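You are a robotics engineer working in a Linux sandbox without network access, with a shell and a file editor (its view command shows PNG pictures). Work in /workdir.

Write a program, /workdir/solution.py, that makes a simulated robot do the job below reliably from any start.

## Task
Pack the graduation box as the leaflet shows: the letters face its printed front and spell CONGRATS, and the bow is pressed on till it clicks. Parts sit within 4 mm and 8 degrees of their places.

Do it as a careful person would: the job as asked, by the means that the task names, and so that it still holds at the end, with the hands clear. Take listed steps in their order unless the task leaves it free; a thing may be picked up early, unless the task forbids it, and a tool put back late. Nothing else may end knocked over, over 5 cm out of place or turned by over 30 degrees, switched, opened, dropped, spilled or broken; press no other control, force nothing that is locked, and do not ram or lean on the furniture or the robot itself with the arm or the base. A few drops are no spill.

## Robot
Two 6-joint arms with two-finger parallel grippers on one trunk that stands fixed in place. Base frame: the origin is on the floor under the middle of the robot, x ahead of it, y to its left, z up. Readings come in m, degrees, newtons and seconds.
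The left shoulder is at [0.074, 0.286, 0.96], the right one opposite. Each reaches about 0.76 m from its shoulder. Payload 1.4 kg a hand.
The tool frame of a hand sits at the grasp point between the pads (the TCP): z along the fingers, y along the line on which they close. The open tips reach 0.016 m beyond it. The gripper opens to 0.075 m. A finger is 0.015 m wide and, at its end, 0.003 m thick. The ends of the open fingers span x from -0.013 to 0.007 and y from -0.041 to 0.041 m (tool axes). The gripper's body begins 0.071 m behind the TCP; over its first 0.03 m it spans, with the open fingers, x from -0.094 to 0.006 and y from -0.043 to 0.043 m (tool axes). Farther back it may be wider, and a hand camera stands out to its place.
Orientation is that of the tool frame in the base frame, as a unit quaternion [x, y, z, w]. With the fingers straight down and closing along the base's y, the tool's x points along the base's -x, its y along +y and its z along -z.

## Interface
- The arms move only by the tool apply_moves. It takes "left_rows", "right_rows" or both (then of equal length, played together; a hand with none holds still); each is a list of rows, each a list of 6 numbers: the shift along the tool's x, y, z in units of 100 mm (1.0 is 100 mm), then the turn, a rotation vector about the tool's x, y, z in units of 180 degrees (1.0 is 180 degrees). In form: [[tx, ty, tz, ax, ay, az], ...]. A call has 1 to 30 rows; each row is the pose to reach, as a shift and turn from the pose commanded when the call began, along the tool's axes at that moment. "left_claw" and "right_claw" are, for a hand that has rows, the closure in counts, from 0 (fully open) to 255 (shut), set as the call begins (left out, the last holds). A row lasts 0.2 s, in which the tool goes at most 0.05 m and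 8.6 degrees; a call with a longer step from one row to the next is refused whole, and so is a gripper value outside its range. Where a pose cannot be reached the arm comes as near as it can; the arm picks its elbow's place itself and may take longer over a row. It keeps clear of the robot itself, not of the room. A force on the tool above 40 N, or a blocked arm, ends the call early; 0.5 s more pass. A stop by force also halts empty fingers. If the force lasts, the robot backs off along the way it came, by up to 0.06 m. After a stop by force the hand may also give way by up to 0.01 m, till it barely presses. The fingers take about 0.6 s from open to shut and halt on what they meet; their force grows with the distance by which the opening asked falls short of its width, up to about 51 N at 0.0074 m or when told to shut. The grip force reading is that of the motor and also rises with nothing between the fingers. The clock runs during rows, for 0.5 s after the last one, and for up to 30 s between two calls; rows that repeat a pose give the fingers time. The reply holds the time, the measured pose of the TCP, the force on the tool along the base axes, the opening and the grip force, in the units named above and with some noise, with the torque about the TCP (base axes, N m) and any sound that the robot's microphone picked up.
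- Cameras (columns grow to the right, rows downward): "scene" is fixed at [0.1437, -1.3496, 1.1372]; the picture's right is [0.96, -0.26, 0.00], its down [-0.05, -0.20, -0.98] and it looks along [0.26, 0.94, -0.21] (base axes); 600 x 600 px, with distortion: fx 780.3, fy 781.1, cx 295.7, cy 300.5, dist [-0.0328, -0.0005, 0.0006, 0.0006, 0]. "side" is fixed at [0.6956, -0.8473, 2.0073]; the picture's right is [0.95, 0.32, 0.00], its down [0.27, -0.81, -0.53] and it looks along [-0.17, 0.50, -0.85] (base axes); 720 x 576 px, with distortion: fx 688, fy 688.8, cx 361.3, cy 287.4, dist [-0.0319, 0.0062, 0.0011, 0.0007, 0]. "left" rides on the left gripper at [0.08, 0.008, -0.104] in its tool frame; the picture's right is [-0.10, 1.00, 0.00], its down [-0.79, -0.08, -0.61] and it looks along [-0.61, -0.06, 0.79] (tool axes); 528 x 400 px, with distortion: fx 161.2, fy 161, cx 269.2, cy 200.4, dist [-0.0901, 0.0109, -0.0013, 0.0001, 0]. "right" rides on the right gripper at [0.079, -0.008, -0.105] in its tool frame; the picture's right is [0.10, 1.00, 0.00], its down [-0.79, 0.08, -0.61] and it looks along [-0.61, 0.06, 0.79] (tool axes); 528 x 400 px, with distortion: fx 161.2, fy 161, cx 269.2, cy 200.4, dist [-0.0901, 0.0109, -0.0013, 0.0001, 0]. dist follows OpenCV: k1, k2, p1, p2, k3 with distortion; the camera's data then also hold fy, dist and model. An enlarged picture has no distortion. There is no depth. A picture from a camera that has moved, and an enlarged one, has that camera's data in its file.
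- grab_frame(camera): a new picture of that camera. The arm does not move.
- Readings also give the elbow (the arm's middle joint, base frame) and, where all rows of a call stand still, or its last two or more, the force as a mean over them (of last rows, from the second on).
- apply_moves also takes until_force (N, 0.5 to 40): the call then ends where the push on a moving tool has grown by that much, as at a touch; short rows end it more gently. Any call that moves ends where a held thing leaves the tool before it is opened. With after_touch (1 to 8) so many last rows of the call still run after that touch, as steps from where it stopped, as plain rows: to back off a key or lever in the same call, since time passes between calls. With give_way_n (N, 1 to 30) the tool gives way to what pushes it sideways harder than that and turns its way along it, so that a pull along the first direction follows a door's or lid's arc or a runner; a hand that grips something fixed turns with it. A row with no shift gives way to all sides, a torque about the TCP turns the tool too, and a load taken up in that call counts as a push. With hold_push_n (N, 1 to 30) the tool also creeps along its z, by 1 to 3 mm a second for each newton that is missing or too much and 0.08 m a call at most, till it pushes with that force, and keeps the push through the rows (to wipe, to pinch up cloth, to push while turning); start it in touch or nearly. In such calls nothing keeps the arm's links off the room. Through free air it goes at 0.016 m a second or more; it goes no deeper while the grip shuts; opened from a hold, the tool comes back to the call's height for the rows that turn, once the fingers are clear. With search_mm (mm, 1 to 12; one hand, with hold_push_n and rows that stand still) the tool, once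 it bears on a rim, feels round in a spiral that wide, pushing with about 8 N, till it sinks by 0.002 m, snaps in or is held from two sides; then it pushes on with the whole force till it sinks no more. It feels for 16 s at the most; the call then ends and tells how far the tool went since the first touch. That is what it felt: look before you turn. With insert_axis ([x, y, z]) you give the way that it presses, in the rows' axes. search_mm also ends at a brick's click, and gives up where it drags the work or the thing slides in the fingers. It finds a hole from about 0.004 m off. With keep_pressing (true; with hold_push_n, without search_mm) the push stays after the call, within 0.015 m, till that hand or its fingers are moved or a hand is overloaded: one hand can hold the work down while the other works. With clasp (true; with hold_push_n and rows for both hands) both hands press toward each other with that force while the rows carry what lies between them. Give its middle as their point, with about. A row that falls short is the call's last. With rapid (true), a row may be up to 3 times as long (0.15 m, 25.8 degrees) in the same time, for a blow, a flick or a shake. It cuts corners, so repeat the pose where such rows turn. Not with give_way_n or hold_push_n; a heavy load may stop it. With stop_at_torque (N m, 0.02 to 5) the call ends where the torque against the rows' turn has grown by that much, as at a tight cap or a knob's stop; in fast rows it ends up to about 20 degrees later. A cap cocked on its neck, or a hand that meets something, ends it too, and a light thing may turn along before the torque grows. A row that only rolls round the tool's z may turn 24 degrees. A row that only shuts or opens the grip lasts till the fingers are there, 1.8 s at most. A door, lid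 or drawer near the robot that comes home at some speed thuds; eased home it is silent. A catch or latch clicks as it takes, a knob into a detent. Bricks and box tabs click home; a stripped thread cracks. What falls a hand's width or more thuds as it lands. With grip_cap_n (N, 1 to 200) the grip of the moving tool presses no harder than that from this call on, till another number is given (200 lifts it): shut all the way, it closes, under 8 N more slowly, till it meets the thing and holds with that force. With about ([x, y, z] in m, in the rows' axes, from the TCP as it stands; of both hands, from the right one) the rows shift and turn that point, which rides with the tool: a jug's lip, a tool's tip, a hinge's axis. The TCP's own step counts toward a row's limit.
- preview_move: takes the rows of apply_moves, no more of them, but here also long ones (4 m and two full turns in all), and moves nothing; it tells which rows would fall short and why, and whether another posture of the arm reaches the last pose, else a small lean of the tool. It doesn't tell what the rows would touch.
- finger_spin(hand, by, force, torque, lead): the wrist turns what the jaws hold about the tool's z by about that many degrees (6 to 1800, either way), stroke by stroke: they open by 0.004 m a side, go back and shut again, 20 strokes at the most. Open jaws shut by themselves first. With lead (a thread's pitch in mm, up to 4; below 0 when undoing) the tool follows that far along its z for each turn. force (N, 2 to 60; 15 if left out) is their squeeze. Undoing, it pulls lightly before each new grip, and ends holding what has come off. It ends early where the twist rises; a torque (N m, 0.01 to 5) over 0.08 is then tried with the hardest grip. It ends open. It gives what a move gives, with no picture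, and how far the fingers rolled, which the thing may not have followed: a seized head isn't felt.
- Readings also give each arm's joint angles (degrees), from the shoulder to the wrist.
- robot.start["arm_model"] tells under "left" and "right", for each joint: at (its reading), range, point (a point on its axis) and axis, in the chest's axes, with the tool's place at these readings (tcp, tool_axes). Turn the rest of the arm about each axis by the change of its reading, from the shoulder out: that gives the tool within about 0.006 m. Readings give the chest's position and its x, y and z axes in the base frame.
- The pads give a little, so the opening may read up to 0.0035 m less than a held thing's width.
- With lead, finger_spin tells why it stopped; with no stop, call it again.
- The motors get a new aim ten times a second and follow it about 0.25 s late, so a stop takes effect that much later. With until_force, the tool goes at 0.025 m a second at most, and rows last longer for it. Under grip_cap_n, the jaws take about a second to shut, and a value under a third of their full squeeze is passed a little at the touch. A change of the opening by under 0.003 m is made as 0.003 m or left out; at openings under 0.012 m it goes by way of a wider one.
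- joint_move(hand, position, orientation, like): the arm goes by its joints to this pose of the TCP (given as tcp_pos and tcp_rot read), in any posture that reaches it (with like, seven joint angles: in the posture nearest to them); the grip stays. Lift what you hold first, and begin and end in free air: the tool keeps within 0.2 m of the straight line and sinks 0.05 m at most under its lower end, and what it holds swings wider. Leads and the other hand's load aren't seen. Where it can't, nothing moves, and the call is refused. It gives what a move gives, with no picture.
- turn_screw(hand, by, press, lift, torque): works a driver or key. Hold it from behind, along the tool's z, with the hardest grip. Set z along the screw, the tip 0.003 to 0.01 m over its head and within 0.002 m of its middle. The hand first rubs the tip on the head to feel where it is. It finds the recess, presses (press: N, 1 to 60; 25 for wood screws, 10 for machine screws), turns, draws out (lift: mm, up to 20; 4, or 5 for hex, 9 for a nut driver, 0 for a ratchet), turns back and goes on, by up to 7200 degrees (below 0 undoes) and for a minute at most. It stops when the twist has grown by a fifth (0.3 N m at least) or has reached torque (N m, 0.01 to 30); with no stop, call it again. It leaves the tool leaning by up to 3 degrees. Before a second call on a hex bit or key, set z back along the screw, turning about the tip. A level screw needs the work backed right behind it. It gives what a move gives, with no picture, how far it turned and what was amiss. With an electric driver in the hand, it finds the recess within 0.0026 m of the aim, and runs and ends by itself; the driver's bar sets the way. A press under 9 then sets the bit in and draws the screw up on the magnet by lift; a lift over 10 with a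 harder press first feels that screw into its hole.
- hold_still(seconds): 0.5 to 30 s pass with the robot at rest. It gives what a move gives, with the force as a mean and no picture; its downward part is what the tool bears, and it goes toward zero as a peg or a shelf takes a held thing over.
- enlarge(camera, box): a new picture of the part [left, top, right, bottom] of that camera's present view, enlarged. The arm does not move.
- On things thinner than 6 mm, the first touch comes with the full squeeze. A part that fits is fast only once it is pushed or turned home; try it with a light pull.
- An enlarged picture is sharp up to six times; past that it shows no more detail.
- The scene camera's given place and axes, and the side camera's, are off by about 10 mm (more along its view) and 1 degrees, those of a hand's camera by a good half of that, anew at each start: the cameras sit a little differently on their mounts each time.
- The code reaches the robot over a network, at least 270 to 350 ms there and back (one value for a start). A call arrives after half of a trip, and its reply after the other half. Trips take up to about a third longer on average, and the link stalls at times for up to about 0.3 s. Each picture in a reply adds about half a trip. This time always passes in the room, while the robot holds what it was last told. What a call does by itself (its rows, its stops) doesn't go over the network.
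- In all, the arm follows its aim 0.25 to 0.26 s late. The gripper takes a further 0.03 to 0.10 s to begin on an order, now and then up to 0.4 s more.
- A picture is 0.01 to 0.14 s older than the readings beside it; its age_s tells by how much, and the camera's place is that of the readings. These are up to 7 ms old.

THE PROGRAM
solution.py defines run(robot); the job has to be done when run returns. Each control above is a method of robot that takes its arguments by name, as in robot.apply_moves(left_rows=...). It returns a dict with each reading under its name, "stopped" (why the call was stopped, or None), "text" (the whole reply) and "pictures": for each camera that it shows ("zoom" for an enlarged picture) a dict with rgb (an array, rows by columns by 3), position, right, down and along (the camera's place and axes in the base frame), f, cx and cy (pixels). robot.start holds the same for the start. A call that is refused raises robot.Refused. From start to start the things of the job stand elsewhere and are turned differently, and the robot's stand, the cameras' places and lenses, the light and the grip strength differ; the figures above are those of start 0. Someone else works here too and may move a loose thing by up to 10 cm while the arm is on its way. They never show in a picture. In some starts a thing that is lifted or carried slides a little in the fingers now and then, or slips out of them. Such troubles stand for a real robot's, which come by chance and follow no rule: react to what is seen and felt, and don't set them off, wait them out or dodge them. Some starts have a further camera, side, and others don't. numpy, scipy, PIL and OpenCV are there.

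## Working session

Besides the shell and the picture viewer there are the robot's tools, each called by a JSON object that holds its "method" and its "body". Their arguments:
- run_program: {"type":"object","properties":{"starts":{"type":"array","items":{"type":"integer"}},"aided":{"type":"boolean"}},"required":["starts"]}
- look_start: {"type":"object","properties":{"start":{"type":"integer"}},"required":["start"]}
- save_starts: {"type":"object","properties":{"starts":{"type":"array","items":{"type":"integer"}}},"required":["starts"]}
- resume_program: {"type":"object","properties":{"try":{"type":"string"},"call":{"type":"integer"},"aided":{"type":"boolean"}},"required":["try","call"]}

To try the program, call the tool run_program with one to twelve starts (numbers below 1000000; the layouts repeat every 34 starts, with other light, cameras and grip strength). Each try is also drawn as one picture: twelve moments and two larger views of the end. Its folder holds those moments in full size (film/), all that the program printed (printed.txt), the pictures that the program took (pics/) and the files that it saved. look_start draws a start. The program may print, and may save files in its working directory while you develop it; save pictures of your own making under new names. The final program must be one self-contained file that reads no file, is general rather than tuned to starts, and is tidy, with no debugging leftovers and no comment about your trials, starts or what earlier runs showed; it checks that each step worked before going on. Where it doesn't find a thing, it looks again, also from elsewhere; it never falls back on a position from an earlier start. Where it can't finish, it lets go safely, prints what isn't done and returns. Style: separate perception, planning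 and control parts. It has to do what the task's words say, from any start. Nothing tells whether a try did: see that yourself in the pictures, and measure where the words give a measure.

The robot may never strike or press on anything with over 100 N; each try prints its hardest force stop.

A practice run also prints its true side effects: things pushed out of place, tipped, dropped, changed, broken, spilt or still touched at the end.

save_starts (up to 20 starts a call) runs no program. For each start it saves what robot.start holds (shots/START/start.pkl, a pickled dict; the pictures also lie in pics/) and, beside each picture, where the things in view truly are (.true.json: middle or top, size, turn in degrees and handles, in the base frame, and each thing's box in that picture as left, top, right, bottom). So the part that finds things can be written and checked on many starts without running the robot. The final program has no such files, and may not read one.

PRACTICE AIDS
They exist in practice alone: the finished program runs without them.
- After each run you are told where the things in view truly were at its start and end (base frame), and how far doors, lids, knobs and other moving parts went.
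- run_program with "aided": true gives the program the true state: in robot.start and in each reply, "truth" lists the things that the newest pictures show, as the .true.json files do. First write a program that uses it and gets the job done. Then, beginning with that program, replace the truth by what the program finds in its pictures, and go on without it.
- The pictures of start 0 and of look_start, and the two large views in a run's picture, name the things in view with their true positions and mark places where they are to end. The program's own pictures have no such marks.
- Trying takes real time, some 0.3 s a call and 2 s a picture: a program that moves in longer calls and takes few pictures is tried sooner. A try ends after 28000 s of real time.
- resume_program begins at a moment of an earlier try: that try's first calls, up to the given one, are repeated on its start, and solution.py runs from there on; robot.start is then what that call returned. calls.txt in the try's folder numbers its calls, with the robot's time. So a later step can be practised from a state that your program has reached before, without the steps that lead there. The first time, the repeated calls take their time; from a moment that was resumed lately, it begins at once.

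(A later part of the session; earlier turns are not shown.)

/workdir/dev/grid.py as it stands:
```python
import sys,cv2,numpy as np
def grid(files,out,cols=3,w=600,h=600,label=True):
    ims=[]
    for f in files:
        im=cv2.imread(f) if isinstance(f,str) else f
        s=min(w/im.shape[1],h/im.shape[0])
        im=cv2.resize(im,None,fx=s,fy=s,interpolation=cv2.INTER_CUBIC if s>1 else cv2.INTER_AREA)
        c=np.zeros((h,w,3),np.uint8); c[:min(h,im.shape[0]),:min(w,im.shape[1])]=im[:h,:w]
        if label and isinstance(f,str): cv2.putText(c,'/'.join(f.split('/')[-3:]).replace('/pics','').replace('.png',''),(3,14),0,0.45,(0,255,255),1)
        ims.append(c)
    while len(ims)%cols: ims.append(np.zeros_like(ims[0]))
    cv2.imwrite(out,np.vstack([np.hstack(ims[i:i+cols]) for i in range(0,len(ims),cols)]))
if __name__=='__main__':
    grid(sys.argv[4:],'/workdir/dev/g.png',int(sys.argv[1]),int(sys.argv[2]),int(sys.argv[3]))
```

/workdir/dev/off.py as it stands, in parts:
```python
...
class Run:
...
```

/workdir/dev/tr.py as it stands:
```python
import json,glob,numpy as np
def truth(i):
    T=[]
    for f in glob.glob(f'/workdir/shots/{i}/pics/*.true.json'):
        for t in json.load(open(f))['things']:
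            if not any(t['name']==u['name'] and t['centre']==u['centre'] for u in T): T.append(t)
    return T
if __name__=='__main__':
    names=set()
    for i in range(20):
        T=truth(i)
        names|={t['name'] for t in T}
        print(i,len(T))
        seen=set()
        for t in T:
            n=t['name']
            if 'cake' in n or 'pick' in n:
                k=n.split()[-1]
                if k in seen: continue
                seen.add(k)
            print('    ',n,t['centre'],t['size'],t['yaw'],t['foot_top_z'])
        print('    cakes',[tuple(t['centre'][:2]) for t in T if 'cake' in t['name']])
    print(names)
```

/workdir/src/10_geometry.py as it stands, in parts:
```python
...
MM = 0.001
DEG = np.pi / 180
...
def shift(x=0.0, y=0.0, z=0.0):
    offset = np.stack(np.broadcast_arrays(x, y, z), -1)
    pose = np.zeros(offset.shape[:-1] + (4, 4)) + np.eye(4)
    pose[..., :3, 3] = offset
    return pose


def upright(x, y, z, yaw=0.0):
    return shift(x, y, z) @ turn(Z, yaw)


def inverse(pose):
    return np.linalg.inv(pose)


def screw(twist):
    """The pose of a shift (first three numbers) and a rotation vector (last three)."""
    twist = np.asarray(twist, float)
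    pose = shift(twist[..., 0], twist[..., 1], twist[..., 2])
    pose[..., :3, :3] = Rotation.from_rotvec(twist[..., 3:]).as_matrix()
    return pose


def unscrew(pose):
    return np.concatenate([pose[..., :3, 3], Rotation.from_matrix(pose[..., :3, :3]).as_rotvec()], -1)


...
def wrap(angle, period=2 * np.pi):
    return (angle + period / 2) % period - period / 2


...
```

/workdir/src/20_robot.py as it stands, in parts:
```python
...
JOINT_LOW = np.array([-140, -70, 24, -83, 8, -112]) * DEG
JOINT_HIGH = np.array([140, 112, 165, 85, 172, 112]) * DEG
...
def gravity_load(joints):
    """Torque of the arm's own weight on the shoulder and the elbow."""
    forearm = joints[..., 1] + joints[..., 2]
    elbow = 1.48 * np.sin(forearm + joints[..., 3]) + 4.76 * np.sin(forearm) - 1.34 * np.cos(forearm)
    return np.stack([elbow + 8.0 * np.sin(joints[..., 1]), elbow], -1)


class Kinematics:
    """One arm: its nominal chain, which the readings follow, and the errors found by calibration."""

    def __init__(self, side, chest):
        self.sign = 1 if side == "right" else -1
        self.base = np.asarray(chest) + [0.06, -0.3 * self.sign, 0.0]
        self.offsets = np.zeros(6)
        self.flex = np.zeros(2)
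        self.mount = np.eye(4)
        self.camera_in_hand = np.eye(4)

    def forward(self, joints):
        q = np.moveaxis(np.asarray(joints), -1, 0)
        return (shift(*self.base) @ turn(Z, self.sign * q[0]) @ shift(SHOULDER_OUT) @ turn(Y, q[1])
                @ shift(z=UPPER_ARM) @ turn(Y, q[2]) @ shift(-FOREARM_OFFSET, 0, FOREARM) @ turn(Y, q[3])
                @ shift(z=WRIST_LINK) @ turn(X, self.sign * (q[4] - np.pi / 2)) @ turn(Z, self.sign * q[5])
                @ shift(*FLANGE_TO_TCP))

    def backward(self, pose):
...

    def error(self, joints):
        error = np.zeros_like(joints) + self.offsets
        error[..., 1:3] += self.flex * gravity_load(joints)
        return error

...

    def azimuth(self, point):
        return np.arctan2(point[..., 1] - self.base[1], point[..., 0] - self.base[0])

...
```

```bash
cd /workdir; python3 - <<'EOF'
def sub(f,a,b):
    s=open(f).read(); assert a in s,(f,a); open(f,'w').write(s.replace(a,b))
s=open('src/20_robot.py').read()
a=s.index('    def error(self'); b=s.index('    def azimuth(self')
s=s[:a]+'''    def play(self, lag):
        """How far the links trail the motors, for the lag of the motors behind their commands."""
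        return -self.backlash * np.tanh(lag / self.PLAY_WIDTH)

    def error(self, joints):
        """True minus read joint angles: offsets, sag, and a shift of the hand that the joints make up to a limit."""
        small = 1e-3
        drift = wrap(self.backward(shift(*self.drift * small) @ self.forward(joints)) - joints) / small
        error = self.offsets + drift / np.maximum(1, np.abs(drift).max(-1, keepdims=True) / self.MOST_DRIFT)
        error[..., 1:3] += self.flex * gravity_load(joints)
        return error

    def camera(self, joints):
        return self.stance @ self.forward(joints + self.error(joints)) @ self.mount

    def hand(self, joints):
        """Where the fingers truly are at these joint angles."""
        return self.camera(joints) @ inverse(self.camera_in_hand)

    def joints(self, hand, rounds=8):
        """The joint angles that put the fingers there; outside the limits if it is out of reach."""
        true = self.backward(inverse(self.stance) @ hand @ (self.camera_in_hand @ inverse(self.mount)))
        joints = true - self.offsets
        for _ in range(rounds):
            joints = true - self.error(np.clip(joints, JOINT_LOW, JOINT_HIGH))
        joints[..., 2] = np.where(true[..., 2] < JOINT_LOW[2] - 3 * DEG, true[..., 2], joints[..., 2])
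        return joints

    def margin(self, hand):
        """Angle to the nearest joint limit; negative out of reach."""
        joints = self.joints(hand, 2)
        return np.minimum(joints - JOINT_LOW, JOINT_HIGH - joints).min(-1)

'''+s[b:]
s=s.replace('''    def __init__(self, side, chest):
''','''    MOST_DRIFT = 0.15
    PLAY_WIDTH = np.array([0.25, 3, 3, 1.5, 0.7, 0.7]) * DEG
    BACKLASH = np.array([0.18, 0.22, 0.06, 0.08, 0.18, 0.08]) * DEG

    def __init__(self, side, chest):
''').replace('''        self.flex = np.zeros(2)
''','''        self.flex = np.zeros(2)
        self.drift = np.zeros(3)
        self.backlash = self.BACKLASH
        self.stance = np.eye(4)
''')
open('src/20_robot.py','w').write(s)
EOF
cd dev; cat > t12.py <<'EOF'
from off import *
np.set_printoptions(precision=2,suppress=True,linewidth=190)
def sights(R):
    c=R.job.calibration; out={}
    for side,q,seen,W in c.sights:
        call=[k for k,v in R.views.items() if np.allclose(v.joints,q)][0]; mv=[k for k in R.moves if k['call']<call and k['side']==side][-1]
        out.setdefault(side,[]).append((q,mv['cmd']-q,seen,W))
    return {k:list(map(np.array,zip(*v))) for k,v in out.items()}
for n,st in [(17,15),(17,17),(17,0),(17,2),(17,9),(17,4),(16,12),(16,5)]:
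    R=Run(n,st); c=R.job.calibration; D=sights(R); tb=[t for t in truth(st) if 'box' in t['name']][0]
    M={s:Kinematics(s,[0,0,.96]) for s in D}
    if st==5: D['left']=[a[:-1] for a in D['left']]
    pr=np.r_[np.array([.6,.6,.6,3.5,2.5,2.5])*DEG,[.08*DEG]*2,[6*MM]*3,[.5*DEG]*3,[.03]*3,.3*Kinematics.BACKLASH,[1*DEG]*2]
    def res(x,parts=False):
        r=[];p=[]
        for (s,m),e in zip(M.items(),x[5:].reshape(2,-1)):
            m.offsets,m.flex,m.mount,m.drift,m.backlash=e[:6],e[6:8],c.mounts[s]@screw(e[8:14]),e[14:17],m.BACKLASH+e[17:23]
            m.stance=shift(*m.base)@screw(np.r_[0,0,0,e[23:25],0])@shift(*-m.base)
            q,lag,seen,W=D[s]; E=inverse(m.camera(q+m.play(lag)))@upright(*x[:4]); E[:,:3,3]/=x[4]
            r.append(np.einsum('nij,nj->ni',W,unscrew(inverse(seen)@E)).ravel()); p.append(e/pr)
        return r if parts else np.concatenate(r+p)
    x0=np.r_[c.values[:5],np.zeros(2*len(pr))]; t=time.time()
    x=least_squares(res,x0,x_scale=np.r_[[.01]*5,pr,pr],max_nfev=30).x; r=res(x,True)
    print(st,'rms',[round(float(np.sqrt(np.mean(a**2))),2) for a in r],'box err',(x[:3]-np.r_[tb['centre'][:2],tb['foot_top_z'][0]])/MM,round(wrap(x[3]-tb['yaw']*DEG,np.pi)/DEG,1),'scale',round(x[4]-tb['size'][0]/.278,4),round(time.time()-t,1))
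    for s,e in zip(M,x[5:].reshape(2,-1)): print('    ',e[:6]/DEG,e[6:8]/DEG,'c',np.round(e[14:17]/MM),'tilt',e[23:]/DEG,'b1',round(M[s].backlash[0]/DEG,2),'F',np.round(unscrew(M[s].mount@inverse(R.job.arms[s].model.camera_in_hand))/([MM]*3+[DEG]*3),1))
EOF
python3 t12.py
```

```text
15 rms [0.31, 1.01] box err [ 0.48 -0.67 12.76] 0.2 scale -0.0098 0.6
     [ 0.07  0.44  0.21 -2.22  0.15 -0.29] [0.05 0.03] c [-8. -2. 14.] tilt [ 0.31 -1.06] b1 0.2 F [ 1.7  0.6  1.2 -0.   0.1  0.9]
     [ 0.33 -0.08 -0.48 -5.91  2.74  0.42] [ 0.11 -0.09] c [-30.   5.  13.] tilt [ 0.13 -0.95] b1 0.15 F [ 2.1 -1.1 -1.2 -0.2  0.1  0.1]
17 rms [0.81, 1.47] box err [  1.41 -13.47 -11.33] -0.5 scale 0.0183 1.1
     [ 0.19 -0.31 -0.08  3.72 -0.64  3.  ] [ 0.08 -0.04] c [ 17.  -7. -20.] tilt [-0.04 -1.28] b1 0.21 F [ 4.8 -0.3 -7.7 -0.   0.3  0.2]
     [ 0.67  0.59 -1.8   6.81  1.74 -1.99] [ 0.15 -0.21] c [ 15. -18. -10.] tilt [-0.71 -0.82] b1 0.15 F [ 5.8  1.4  0.8  0.1  0.2 -0.1]
0 rms [0.37, 1.03] box err [-12.99  -0.59   3.68] 0.2 scale 0.001 0.7
     [ 0.17  0.16 -0.09  2.33  0.58  0.64] [0.04 0.03] c [-5. -1.  4.] tilt [ 0.23 -0.4 ] b1 0.19 F [ 3.6 -0.5 -1.2  0.1  0.1  0. ]
     [ 0.16  0.11 -0.62  5.04 -0.21 -2.51] [ 0.05 -0.06] c [ 1. -1. -7.] tilt [-0.34 -1.11] b1 0.19 F [ 3.3 -0.5 -3.3 -0.   0.1  0.2]
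2 rms [0.45, 0.34] box err [-2.46 -3.5   5.21] 0.5 scale -0.0149 1.5
     [ 0.21  0.04 -0.01  0.18  0.7   3.74] [0.05 0.  ] c [-3. -2.  4.] tilt [ 0.12 -0.35] b1 0.21 F [ 1.5 -0.1  0.3  0.  -0.1  0.1]
     [ 0.14 -0.07 -0.18 -0.15  0.51  0.7 ] [0.06 0.  ] c [-4. -2.  3.] tilt [-0.19 -0.66] b1 0.2 F [ 2.  -0.7 -0.7 -0.1  0.  -0.1]
9 rms [0.35, 0.39] box err [-3.09 -6.33  9.39] -0.2 scale -0.0049 1.3
     [ 0.15 -0.01 -0.13  0.11  0.09 -1.34] [ 0.04 -0.  ] c [-3. -7.  7.] tilt [ 0.25 -0.57] b1 0.18 F [ 2.4 -0.1 -2.2 -0.   0.2  0.2]
     [ 0.13  0.12  0.05  2.58  0.09 -0.37] [0.06 0.03] c [ 6. -6.  6.] tilt [-0.32 -1.26] b1 0.19 F [ 3.  -0.5 -1.2  0.1 -0.1  0.1]
4 rms [0.39, 0.34] box err [-3.33 -1.08  8.77] 0.0 scale -0.0067 0.6
     [-0.1  -0.08  0.04  1.74  0.18  0.35] [0.05 0.03] c [ 2. -3.  5.] tilt [ 0.27 -0.63] b1 0.22 F [ 1.8 -0.4 -0.9 -0.1  0.1 -0.5]
     [-0.01 -0.04  0.15  1.43 -0.71 -1.43] [0.01 0.03] c [ 3. -2.  5.] tilt [-0.31 -0.45] b1 0.21 F [ 1.6 -0.7 -1.4 -0.   0.1 -0.3]
12 rms [0.27, 0.34] box err [0.41 1.71 2.16] -0.6 scale -0.0103 0.4
     [-0.53  0.16  0.07 -1.88 -2.88  0.57] [0.03 0.02] c [-4.  6.  1.] tilt [ 0.62 -0.93] b1 0.2 F [ 2.2 -0.4 -0.   0.   0.3  0. ]
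     [-0.55  0.52  0.18  0.86 -1.84  2.21] [0.01 0.02] c [ 4. -1. -1.] tilt [-0.33 -0.96] b1 0.2 F [1.9 0.2 0.3 0.2 0.1 0.4]
5 rms [0.34, 0.33] box err [-0.28  2.41 -3.06] -0.9 scale -0.0078 1.1
     [ 0.03 -0.09  0.1   0.02 -2.    0.98] [0.04 0.03] c [ 5. 11. -6.] tilt [ 0.01 -0.57] b1 0.21 F [ 2.6  0.5 -1.7 -0.  -0.   0.9]
     [-0.04 -0.3   0.15  1.14  2.65  1.15] [0.04 0.03] c [ 1. 13. -5.] tilt [-0.14 -0.41] b1 0.21 F [ 2.8 -0.1 -1.  -0.   0.1  0.3]
```

```bash
cd /workdir && ls . src dev runs && wc -l src/*.py && cat src/10_geometry.py src/20_robot.py
```

```text
.:
__pycache__
build.sh
dev
pics
runs
shots
solution.py
src
start0

dev:
a1.py
a2.py
a3.py
base0.py
cal.pkl
e1.py
e2.py
e3.py
e4.py
e5.py
e6.py
e7.py
e8.py
e9.py
fit0.py
g.png
g1.png
g1.py
g2.png
g2.py
g3.py
g4.py
g5.py
grid.py
kin0.py
m_scene0.png
m_scene1.png
m_side0.png
m_side1.png
mont.py
off.py
runs.py
sweep.pkl
t1.py
t10.py
t11.py
t12.py
t2.py
t3.py
t4.py
t5.py
t6.py
t7.py
t8.py
t9.py
tr.py
wrap.py
x1.py
x2.py
x3.py

runs:
002_start0
003_start5
004_start2
004_start5
004_start7
004_start9
005_start0
006_start12
007_start12
007_start13
008_start5
009_start12
009_start5
010_start12
011_start12
012_start12
013_start12
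014_start46
014_start47
015_start46
015_start47
016_start12
016_start5
017_start0
017_start15
017_start17
017_start2
017_start4
017_start9
018_start15
018_start17
019_start0
019_start17

src:
10_geometry.py
20_robot.py
25_shapes.py
30_vision.py
40_calibration.py
50_planning.py
60_control.py
70_job.py
  109 src/10_geometry.py
  123 src/20_robot.py
   57 src/25_shapes.py
  280 src/30_vision.py
   76 src/40_calibration.py
   52 src/50_planning.py
  141 src/60_control.py
   42 src/70_job.py
  880 total
"""Packs the graduation cake box: insert, cakes, letter picks, lid and bow."""
import itertools
from dataclasses import dataclass

import cv2
import numpy as np
from scipy.optimize import least_squares
from scipy.spatial.transform import Rotation

MM = 0.001
DEG = np.pi / 180
X, Y, Z = range(3)


class Trouble(Exception):
    """A step did not work as planned."""


# ======================================================================================
# Geometry. Poses are 4 x 4 matrices, or stacks of them.
# ======================================================================================

def turn(axis, angle):
    angle = np.asarray(angle, float)
    pose = np.zeros(angle.shape + (4, 4)) + np.eye(4)
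    i, j = (axis + 1) % 3, (axis + 2) % 3
    pose[..., i, i] = pose[..., j, j] = np.cos(angle)
    pose[..., j, i], pose[..., i, j] = np.sin(angle), -np.sin(angle)
    return pose


def shift(x=0.0, y=0.0, z=0.0):
    offset = np.stack(np.broadcast_arrays(x, y, z), -1)
    pose = np.zeros(offset.shape[:-1] + (4, 4)) + np.eye(4)
    pose[..., :3, 3] = offset
    return pose


def upright(x, y, z, yaw=0.0):
    return shift(x, y, z) @ turn(Z, yaw)


def inverse(pose):
    return np.linalg.inv(pose)


def screw(twist):
    """The pose of a shift (first three numbers) and a rotation vector (last three)."""
    twist = np.asarray(twist, float)
    pose = shift(twist[..., 0], twist[..., 1], twist[..., 2])
    pose[..., :3, :3] = Rotation.from_rotvec(twist[..., 3:]).as_matrix()
    return pose


def unscrew(pose):
    return np.concatenate([pose[..., :3, 3], Rotation.from_matrix(pose[..., :3, :3]).as_rotvec()], -1)


def carry(pose, points):
    """Points of a frame, given in the frame that the pose refers to."""
    points = np.asarray(points, float)
    if points.ndim == 1:
        return pose[..., :3, :3] @ points + pose[..., :3, 3]
    return points @ np.swapaxes(pose[..., :3, :3], -1, -2) + pose[..., None, :3, 3]


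def origin(pose):
    return pose[..., :3, 3]


def heading(pose):
    return np.arctan2(pose[..., 1, 0] - pose[..., 0, 1], pose[..., 0, 0] + pose[..., 1, 1])


def lean(pose):
    return np.arccos(np.clip(pose[..., 2, 2], -1, 1))


def wrap(angle, period=2 * np.pi):
    return (angle + period / 2) % period - period / 2


def length(vectors):
    return np.linalg.norm(vectors, axis=-1)


def apart(a, b):
    """Horizontal distance of two poses."""
    return length(origin(a)[..., :2] - origin(b)[..., :2])


def ramp(value, low, high):
    return np.clip((value - low) / (high - low), 0, 1)


def rectangle(half_x, half_y, z, per_side=1):
    corners = np.array([[1, 1], [-1, 1], [-1, -1], [1, -1], [1, 1]]) * [half_x, half_y]
    flat = np.concatenate([np.linspace(a, b, per_side, endpoint=False) for a, b in zip(corners, corners[1:])])
    return np.c_[flat, np.full(len(flat), z)]


def circle(radius, z, x=0.0, y=0.0, count=24):
    angle = np.arange(count) * 2 * np.pi / count
    return np.c_[x + radius * np.cos(angle), y + radius * np.sin(angle), np.full(count, z)]


def lattice(*axes):
    """All combinations of the given values, one to a row."""
    return np.stack(np.meshgrid(*axes, indexing="ij"), -1).reshape(-1, len(axes))


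# ======================================================================================
# The robot's model
# ======================================================================================

JOINT_LOW = np.array([-140, -70, 24, -83, 8, -112]) * DEG
JOINT_HIGH = np.array([140, 112, 165, 85, 172, 112]) * DEG
UPPER_ARM, FOREARM, FOREARM_OFFSET, WRIST_LINK = 0.264, 0.245, 0.06, 0.074
SHOULDER_OUT = 0.02
FLANGE_TO_TCP = np.array([0.044, 0.0, 0.1663])
FULL_GAP = 0.075

# Sections of a finger in the tool frame (mm): z, x of its back, x of its front, inner y, outer y.
FINGER = np.array([[16, 4, -7, 0, 2.8], [14, 4, -9.3, 0, 3.2], [8, 4, -14.5, 0, 4.25], [0, 4, -21.5, 0.1, 5.7],
                   [-10, 4, -30.4, 0.8, 7.35], [-25, 4.4, -43.5, 1.7, 13.3], [-42, 4.4, -61.2, 2.9, 20.6]]) * MM


def finger_solids(gap):
    """Both fingers as convex pieces."""
    solids = []
    for side in (1, -1):
        sections = [lattice([back, front], side * (gap / 2 + np.array([inner, outer])), [z])
                    for z, back, front, inner, outer in FINGER]
        solids += [np.r_[a, b] for a, b in zip(sections, sections[1:])]
    return solids


def tool_pose(point, azimuth, tilt):
    """The hand with level jaws and its fingers swung from straight down towards the azimuth."""
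    point = np.asarray(point, float)
    return upright(point[..., 0], point[..., 1], point[..., 2], azimuth) @ turn(Y, np.pi - np.asarray(tilt))


def gravity_load(joints):
    """Torque of the arm's own weight on the shoulder and the elbow."""
    forearm = joints[..., 1] + joints[..., 2]
    elbow = 1.48 * np.sin(forearm + joints[..., 3]) + 4.76 * np.sin(forearm) - 1.34 * np.cos(forearm)
    return np.stack([elbow + 8.0 * np.sin(joints[..., 1]), elbow], -1)


class Kinematics:
    """One arm: its nominal chain, which the readings follow, and the errors found by calibration."""

    MOST_DRIFT = 0.15
    PLAY_WIDTH = np.array([0.25, 3, 3, 1.5, 0.7, 0.7]) * DEG
    BACKLASH = np.array([0.18, 0.22, 0.06, 0.08, 0.18, 0.08]) * DEG

    def __init__(self, side, chest):
        self.sign = 1 if side == "right" else -1
        self.base = np.asarray(chest) + [0.06, -0.3 * self.sign, 0.0]
        self.offsets = np.zeros(6)
        self.flex = np.zeros(2)
        self.drift = np.zeros(3)
        self.backlash = self.BACKLASH
        self.stance = np.eye(4)
        self.mount = np.eye(4)
        self.camera_in_hand = np.eye(4)

    def forward(self, joints):
        q = np.moveaxis(np.asarray(joints), -1, 0)
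        return (shift(*self.base) @ turn(Z, self.sign * q[0]) @ shift(SHOULDER_OUT) @ turn(Y, q[1])
                @ shift(z=UPPER_ARM) @ turn(Y, q[2]) @ shift(-FOREARM_OFFSET, 0, FOREARM) @ turn(Y, q[3])
                @ shift(z=WRIST_LINK) @ turn(X, self.sign * (q[4] - np.pi / 2)) @ turn(Z, self.sign * q[5])
                @ shift(*FLANGE_TO_TCP))

    def backward(self, pose):
        wrist = carry(pose, -FLANGE_TO_TCP) - self.base
        azimuth = np.arctan2(wrist[..., 1], wrist[..., 0])
        local = turn(Z, -azimuth) @ pose
        pitch = np.arctan2(local[..., 0, 2], local[..., 2, 2]) % (2 * np.pi)
        swing = -np.arcsin(np.clip(local[..., 1, 2], -1, 1))
        roll = np.arctan2(local[..., 1, 0], local[..., 1, 1])
        out = length(wrist[..., :2]) - SHOULDER_OUT - WRIST_LINK * np.sin(pitch)
        up = wrist[..., 2] - WRIST_LINK * np.cos(pitch)
        lower = np.hypot(FOREARM_OFFSET, FOREARM)
        bend = np.arccos(np.clip((out ** 2 + up ** 2 - UPPER_ARM ** 2 - lower ** 2) / (2 * UPPER_ARM * lower), -1, 1))
        shoulder = np.arctan2(out, up) - np.arctan2(lower * np.sin(bend), UPPER_ARM + lower * np.cos(bend))
        elbow = bend + np.arctan2(FOREARM_OFFSET, FOREARM)
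        return np.stack([self.sign * azimuth, shoulder, elbow, pitch - shoulder - elbow,
                         np.pi / 2 + self.sign * swing, self.sign * roll], -1)

    def play(self, lag):
        """How far the links trail the motors, for the lag of the motors behind their commands."""
        return -self.backlash * np.tanh(lag / self.PLAY_WIDTH)

    def error(self, joints):
        """True minus read joint angles: offsets, sag, and a shift of the hand that the joints make up to a limit."""
        small = 1e-3
        drift = wrap(self.backward(shift(*self.drift * small) @ self.forward(joints)) - joints) / small
        error = self.offsets + drift / np.maximum(1, np.abs(drift).max(-1, keepdims=True) / self.MOST_DRIFT)
        error[..., 1:3] += self.flex * gravity_load(joints)
        return error

    def camera(self, joints):
        return self.stance @ self.forward(joints + self.error(joints)) @ self.mount

    def hand(self, joints):
        """Where the fingers truly are at these joint angles."""
        return self.camera(joints) @ inverse(self.camera_in_hand)

    def joints(self, hand, rounds=8):
        """The joint angles that put the fingers there; outside the limits if it is out of reach."""
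        true = self.backward(inverse(self.stance) @ hand @ (self.camera_in_hand @ inverse(self.mount)))
        joints = true - self.offsets
        for _ in range(rounds):
            joints = true - self.error(np.clip(joints, JOINT_LOW, JOINT_HIGH))
        joints[..., 2] = np.where(true[..., 2] < JOINT_LOW[2] - 3 * DEG, true[..., 2], joints[..., 2])
        return joints

    def margin(self, hand):
        """Angle to the nearest joint limit; negative out of reach."""
        joints = self.joints(hand, 2)
        return np.minimum(joints - JOINT_LOW, JOINT_HIGH - joints).min(-1)

    def azimuth(self, point):
        return np.arctan2(point[..., 1] - self.base[1], point[..., 0] - self.base[0])

    def jacobian(self, joints, point):
        """Motion of a point of the hand, and turn of the hand, for each joint (base axes)."""
        step = 1e-4
        here, there = self.hand(joints), self.hand(joints + step * np.eye(6))
        return np.c_[carry(there, point) - carry(here, point), unscrew(there @ inverse(here))[:, 3:]].T / step
```

```bash
cd /workdir && cat src/25_shapes.py src/30_vision.py
```

```text
# ======================================================================================
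# The parts. Sizes are those of the full-size kit; all of them follow one measured scale.
# ======================================================================================

def total(rgb):
    return rgb.sum(-1) + 0.05


def saturation(rgb):
    return (rgb.max(-1) - rgb.min(-1)) / total(rgb)


COLOURS = {
    "navy": lambda c: ramp((c[..., 2] - c[..., 0]) / total(c), 0.06, 0.16),
    "gold": lambda c: ramp((np.minimum(c[..., 0], 1.3 * c[..., 1]) - c[..., 2]) / total(c), 0.1, 0.25),
    "finger": lambda c: ramp(total(c) / 3, 0.65, 0.45) * ramp(saturation(c), 0.2, 0.1),
}


class Shape:
    """A part whose outline shows as the end of one colour."""

    colour = None
    is_hand = False

    def __init__(self, scale=1.0):
        self.unit = scale * MM
        self.solids = [solid * self.unit for solid in self.build()]

    def build(self):
        return []

    def contour(self, view, pose):
        return [(*silhouette(view, pose, self.solids), self.colour)]


class Fingers(Shape):
    is_hand = True

    def contour(self, view, pose):
        points, normals = silhouette(view, pose, finger_solids(view.gap))
        tips = points[:, 2] > -0.04
        return [(points[tips], normals[tips], "finger")]


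class Box(Shape):
    colour = "navy"

    def build(self):
        return [np.r_[rectangle(139, 79.3, 0, 6), rectangle(139, 79.3, 3.7, 6)],
                np.r_[rectangle(133.1, 73.5, 3.7, 6), rectangle(133.1, 73.5, 19.6, 6), rectangle(131.1, 71.5, 23.6, 6)]]

    def pattern(self, x, y):
        edge = np.maximum(np.abs(x) / self.unit - 133, np.abs(y) / self.unit - 73)
        return (edge > -14) & (edge < -2), (edge > 14) & (edge < 26)


# ======================================================================================
# Perception: pictures, edges and the fitting of known shapes
# ======================================================================================

def sample(image, pixels):
    """Interpolated values at an array of pixel positions."""
    flat = np.asarray(pixels, np.float32).reshape(-1, 2)
    grid = np.resize(flat, (len(flat) // 256 + 1, 256, 2)) if len(flat) else np.zeros((1, 1, 2), np.float32)
    values = cv2.remap(image, grid, None, cv2.INTER_LINEAR, borderMode=cv2.BORDER_REPLICATE)
    return values.reshape((-1,) + image.shape[2:])[:len(flat)].reshape(pixels.shape[:-1] + image.shape[2:])


def hull(pixels):
    """Indices of the convex outline, in the order that has the outside on the right."""
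    return cv2.convexHull(np.asarray(pixels * 16, np.float32), clockwise=False, returnPoints=False).ravel()


def right_of(directions):
    return directions[..., ::-1] * [1, -1] / (length(directions)[..., None] + 1e-12)


def depth_in(polygon, points):
    """How far inside a convex polygon the points lie."""
    normals = right_of(np.roll(polygon, -1, 0) - polygon)
    return np.min(np.sum(polygon * normals, 1) - points @ normals.T, -1)


class View:
    """An undistorted picture of a hand camera, with colours relative to the table's white."""

    def __init__(self, picture, white, joints, gap, model):
        self.rgb = cv2.GaussianBlur(np.asarray(picture["rgb"], np.float32), (0, 0), 0.7) / white
        self.focal, self.centre = picture["f"], np.array([picture["cx"], picture["cy"]])
        self.size = np.array(self.rgb.shape[1::-1])
        self.joints, self.gap = joints, gap
        self.pose, self.hand = model.camera(joints), model.hand(joints)
        self.colours = {}

    def project(self, points):
        local = (points - origin(self.pose)) @ self.pose[:3, :3]
        depth = np.maximum(local[..., 2], 0.005)
        return self.focal * local[..., :2] / depth[..., None] + self.centre, depth

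    def colour(self, name):
        """For each pixel, how well it matches the named colour, from 0 to 1."""
        if name not in self.colours:
            self.colours[name] = COLOURS[name](self.rgb).astype(np.float32)
        return self.colours[name]

    def contains(self, pixels):
        return np.all((pixels > 3) & (pixels < self.size - 4), -1)

    def mask(self, solids, grow):
        mask = np.zeros(self.rgb.shape[:2], np.uint8)
        for solid in solids:
            pixels = np.clip(self.project(solid)[0], -4000, 4000)
            cv2.fillConvexPoly(mask, np.round(pixels[hull(pixels)]).astype(np.int32), 1)
        return cv2.dilate(mask, np.ones((2 * grow + 1,) * 2, np.uint8))

    def shows(self, pixels):
        """Whether the pixels are in the picture and not taken up by the hand."""
        if "hand" not in self.colours:
            body = lattice([-0.1, 0.006], [-0.06, 0.06], [-0.042, -0.07])
            solids = [carry(self.hand, solid) for solid in finger_solids(self.gap) + [body]]
            self.colours["hand"] = self.mask(solids, 2 + int(self.focal / 150)).astype(np.float32)
        return self.contains(pixels) & (sample(self.colours["hand"], pixels) < 0.5)

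    def hidden(self, points, solids):
        """Whether the points lie behind any of the solids."""
        pixels, depth = self.project(points)
        hidden = np.zeros(len(points), bool)
        for solid in solids:
            corners, distance = self.project(solid)
            if distance.min() > 0.01:
                margin = 1.5 * MM * self.focal / distance.mean()
                hidden |= (depth > distance.mean()) & (depth_in(corners[hull(corners)], pixels) > -margin)
        return hidden


def silhouette(view, pose, solids, covers=(), spacing=4):
    """Points on the joint outline of convex solids, and the outward normals in the picture."""
    outlines = []
    for solid in list(solids) + list(covers):
        pixels, depth = view.project(carry(pose, solid))
        if (depth > 0.01).sum() > 2:
            order = np.flatnonzero(depth > 0.01)[hull(pixels[depth > 0.01])]
            outlines.append((solid[order], pixels[order], depth[order]))
    points, normals = [np.zeros((0, 3))], [np.zeros((0, 2))]
    for index, (corners, pixels, depth) in enumerate(outlines[:len(solids)]):
        sides = np.roll(pixels, -1, 0) - pixels
        ends = np.r_[0, np.cumsum(length(sides))]
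        along = np.arange(spacing / 2, min(ends[-1], 20000), spacing)
        a = np.searchsorted(ends, along) - 1
        b = (a + 1) % len(corners)
        share = (along - ends[a]) / length(sides)[a]
        spots = pixels[a] + share[:, None] * sides[a]
        keep = view.contains(spots)
        for other, outline in enumerate(outlines):
            if other != index:
                keep &= depth_in(outline[1], spots) < (0.0 if other > index else -0.05)
        share = share * depth[a] / (share * depth[a] + (1 - share) * depth[b])
        points.append((corners[a] + share[:, None] * (corners[b] - corners[a]))[keep])
        normals.append(right_of(sides[a])[keep])
    return np.concatenate(points), np.concatenate(normals)


def picture_normals(view, pose, points, tangents, outward):
    """Normals in the picture of curves in space, on the side to which the outward vectors point."""
    pixels = view.project(carry(pose, points))[0]
    normals = right_of(view.project(carry(pose, points + 0.1 * MM * tangents))[0] - pixels)
    side = np.sum((view.project(carry(pose, points + 0.1 * MM * outward))[0] - pixels) * normals, 1)
    return normals * np.where(side < 0, -1, 1)[:, None]


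def find_edges(view, colour, pixels, normals, reach):
    """Along each normal, the place within reach (pixels) where the colour ends, and if there is one."""
    steps = np.arange(-np.ceil(reach) - 3, np.ceil(reach) + 4)
    profile = sample(view.colour(colour), pixels[:, None] + steps[:, None] * normals[:, None])
    fall = (profile[:, :-6] + profile[:, 1:-5] + profile[:, 2:-4]
            - profile[:, 4:-2] - profile[:, 5:-1] - profile[:, 6:]) / 3
    best = np.argmax(fall - 0.25 * (steps[3:-3] / reach) ** 2, 1)
    offset = steps[3:-3][best]
    steps = np.arange(-3.5, 3.6, 0.5)
    colours = sample(view.rgb, pixels[:, None] + (offset[:, None] + steps)[..., None] * normals[:, None])
    contrast = colours[:, :3].mean(1) - colours[:, -3:].mean(1)
    slope = np.maximum(-np.diff(np.einsum("ntc,nc->nt", colours, contrast), axis=1), 0)
    slope = np.maximum(slope - 0.4 * slope.max(1, keepdims=True), 0) + 1e-12
    offset = offset + slope @ (steps[:-1] + 0.25) / slope.sum(1)
    return pixels + offset[:, None] * normals, fall[np.arange(len(best)), best] > 0.35


@dataclass
class Fit:
    pose: np.ndarray
    information: np.ndarray
    support: float
    points: int


def visible_contour(view, shape, pose, blockers):
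    for points, normals, colour in shape.contour(view, pose):
        world = carry(pose, points)
        pixels = view.project(world)[0]
        keep = view.contains(pixels) if shape.is_hand else view.shows(pixels) & ~view.hidden(world, blockers)
        if keep.any():
            yield points[keep], normals[keep], colour


def fit_shape(views, shape, pose, spread, reaches, blockers=(), prior=None):
    """Moves the shape onto the edges of the pictures.

    The spread is how far it may differ from the prior, in its own axes. Each of the reaches is
    one round, in which edges are looked for that far from the shape's contour.
    """
    prior = pose if prior is None else prior
    stiffness = np.diag(1 / np.square(spread))
    for reach in reaches:
        matches, expected = [], 0
        for view in views:
            for points, normals, colour in visible_contour(view, shape, pose, blockers):
                pixels, depth = view.project(carry(pose, points))
                edges, found = find_edges(view, colour, pixels, normals, max(2.5, reach * view.focal / depth.mean()))
                matches.append((view, points[found], normals[found], edges[found]))
                expected += len(points)
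        for _ in range(3):
            information, pull, close = np.zeros((6, 6)), stiffness @ unscrew(inverse(pose) @ prior), 0
            for view, points, normals, edges in matches:
                pixels, depth = view.project(carry(pose, points))
                zoom = view.focal / depth
                miss = np.sum((edges - pixels) * normals, 1)
                slope = np.c_[normals, -np.sum(normals * (pixels - view.centre), 1) / view.focal] * zoom[:, None]
                slope = slope @ view.pose[:3, :3].T @ pose[:3, :3]
                slope = np.c_[slope, np.cross(points, slope)]
                noise = 0.35 + zoom * reach / 6
                weight = min(1, 40 / (len(points) + 1)) / (noise ** 2 + miss ** 2)
                information += slope.T @ (weight[:, None] * slope)
                pull += slope.T @ (weight * miss)
                close += np.sum(np.abs(miss) < 2 * noise)
            pose = pose @ screw(np.linalg.solve(information + stiffness, pull))
    return Fit(pose, information, close / max(expected, 1), expected)


PLAN_CELL = 3 * MM
PLAN_X, PLAN_Y = np.arange(0.1, 1.0, PLAN_CELL), np.arange(-0.8, 0.8, PLAN_CELL)


def plan_layers(views, colour, height):
    """The colour of each view laid on a level plane; not a number where the view shows nothing."""
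    points = lattice(PLAN_X, PLAN_Y, [height])
    layers = []
    for view in views:
        pixels = view.project(points)[0]
        ray = points - origin(view.pose)
        seen = view.shows(pixels) & (length(ray[:, :2]) < -1.9 * ray[:, 2])
        layers.append(np.where(seen, sample(view.colour(colour), pixels), np.nan))
    return np.reshape(layers, (len(views), len(PLAN_X), len(PLAN_Y)))


def plan_map(views, colour, height):
    """Where the views agree that the colour is at this height."""
    layers = np.sort(plan_layers(views, colour, height), 0)
    count = np.isfinite(layers).sum(0)
    lowest = np.take_along_axis(layers, (count // 4)[None], 0)[0]
    return np.nan_to_num(lowest).astype(np.float32)


def plan_peaks(plan, pattern, radius, yaws, count, spacing):
    """The best places of a pattern, which is +1 where the colour is and -1 where it is not.

    Returns (score, x, y, yaw) for each.
    """
    cells = np.arange(-int(radius / PLAN_CELL), int(radius / PLAN_CELL) + 1) * PLAN_CELL
    x, y = np.meshgrid(cells, cells, indexing="ij")
    scores = []
    for yaw in yaws:
        inside, outside = pattern(x * np.cos(yaw) + y * np.sin(yaw), y * np.cos(yaw) - x * np.sin(yaw))
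        kernel = (inside / inside.sum() - outside / outside.sum()).astype(np.float32)
        scores.append(cv2.filter2D(plan, -1, kernel, borderType=cv2.BORDER_CONSTANT))
    score, which = np.max(scores, 0), np.argmax(scores, 0)
    peaks = []
    for _ in range(count):
        i, j = np.unravel_index(np.argmax(score), score.shape)
        peaks.append((float(score[i, j]), PLAN_X[i], PLAN_Y[j], yaws[which[i, j]]))
        score[np.hypot(PLAN_X[:, None] - PLAN_X[i], PLAN_Y - PLAN_Y[j]) < spacing] = -1
    return peaks


class Eye:
    """The camera on one hand."""

    WIDE = (100, 20, 440, 277)
    FINGERS = (180, 150, 360, 286)

    def __init__(self, robot, arm):
        self.robot, self.arm = robot, arm
        first = robot.start["pictures"][arm.side]
        self.lens = first["f"], np.array([first["cx"], first["cy"]]), first["dist"]
        self.size = np.array(first["rgb"].shape[1::-1])
        self.mount = inverse(arm.reading) @ self.stated_pose(first)
        arm.model.mount = arm.model.camera_in_hand = self.mount
        self.tints, self.level = [], 180.0

    @staticmethod
    def stated_pose(picture):
        pose = shift(*picture["position"])
        pose[:3, :3] = Rotation.from_matrix(np.c_[picture["right"], picture["down"], picture["along"]]).as_matrix()
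        return pose

    def look(self, box=WIDE):
        picture = self.robot.enlarge(camera=self.arm.side, box=[int(edge) for edge in box])["pictures"]["zoom"]
        joints = self.arm.model.backward(self.stated_pose(picture) @ inverse(self.mount))
        return View(picture, self.white(picture["rgb"]), joints, self.arm.gap, self.arm.model)

    def white(self, rgb):
        """The table's colour in this picture: the camera's tint at the picture's exposure."""
        pixels = cv2.resize(np.asarray(rgb, np.float32), None, fx=0.25, fy=0.25, interpolation=cv2.INTER_AREA).reshape(-1, 3)
        if len(self.tints) < 15:
            usable = pixels[pixels.max(1) < 245]
            bright = np.median(usable[usable.min(1) >= np.percentile(usable.min(1), 70)], 0)
            self.tints.append(bright / bright.mean())
        tint = np.median(self.tints, 0)
        plain = pixels / tint
        plain = plain[(saturation(plain) < 0.05) & (plain.min(1) > 90)]
        if len(plain) > 0.03 * len(pixels):
            self.level = np.percentile(plain.mean(1), 65)
        return (tint * self.level).astype(np.float32)

    def look_at(self, points):
        """A picture that is filled by the points."""
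        focal, centre, distortion = self.lens
        local = carry(inverse(self.arm.model.camera(self.arm.joints)), points)
        rays = np.clip(local[:, :2] / np.maximum(local[:, 2:], 0.01), -1.5, 1.5)
        radius = np.sum(rays ** 2, 1, keepdims=True)
        pixels = centre + focal * rays * (1 + distortion[0] * radius + distortion[1] * radius ** 2)
        low, high = pixels.min(0), pixels.max(0)
        half = self.size / 2 * np.clip(np.max((high - low) / self.size), 1 / 6, 0.68)
        middle = np.clip((low + high) / 2, half, self.size - half)
        return self.look(np.r_[middle - half, middle + half])
```

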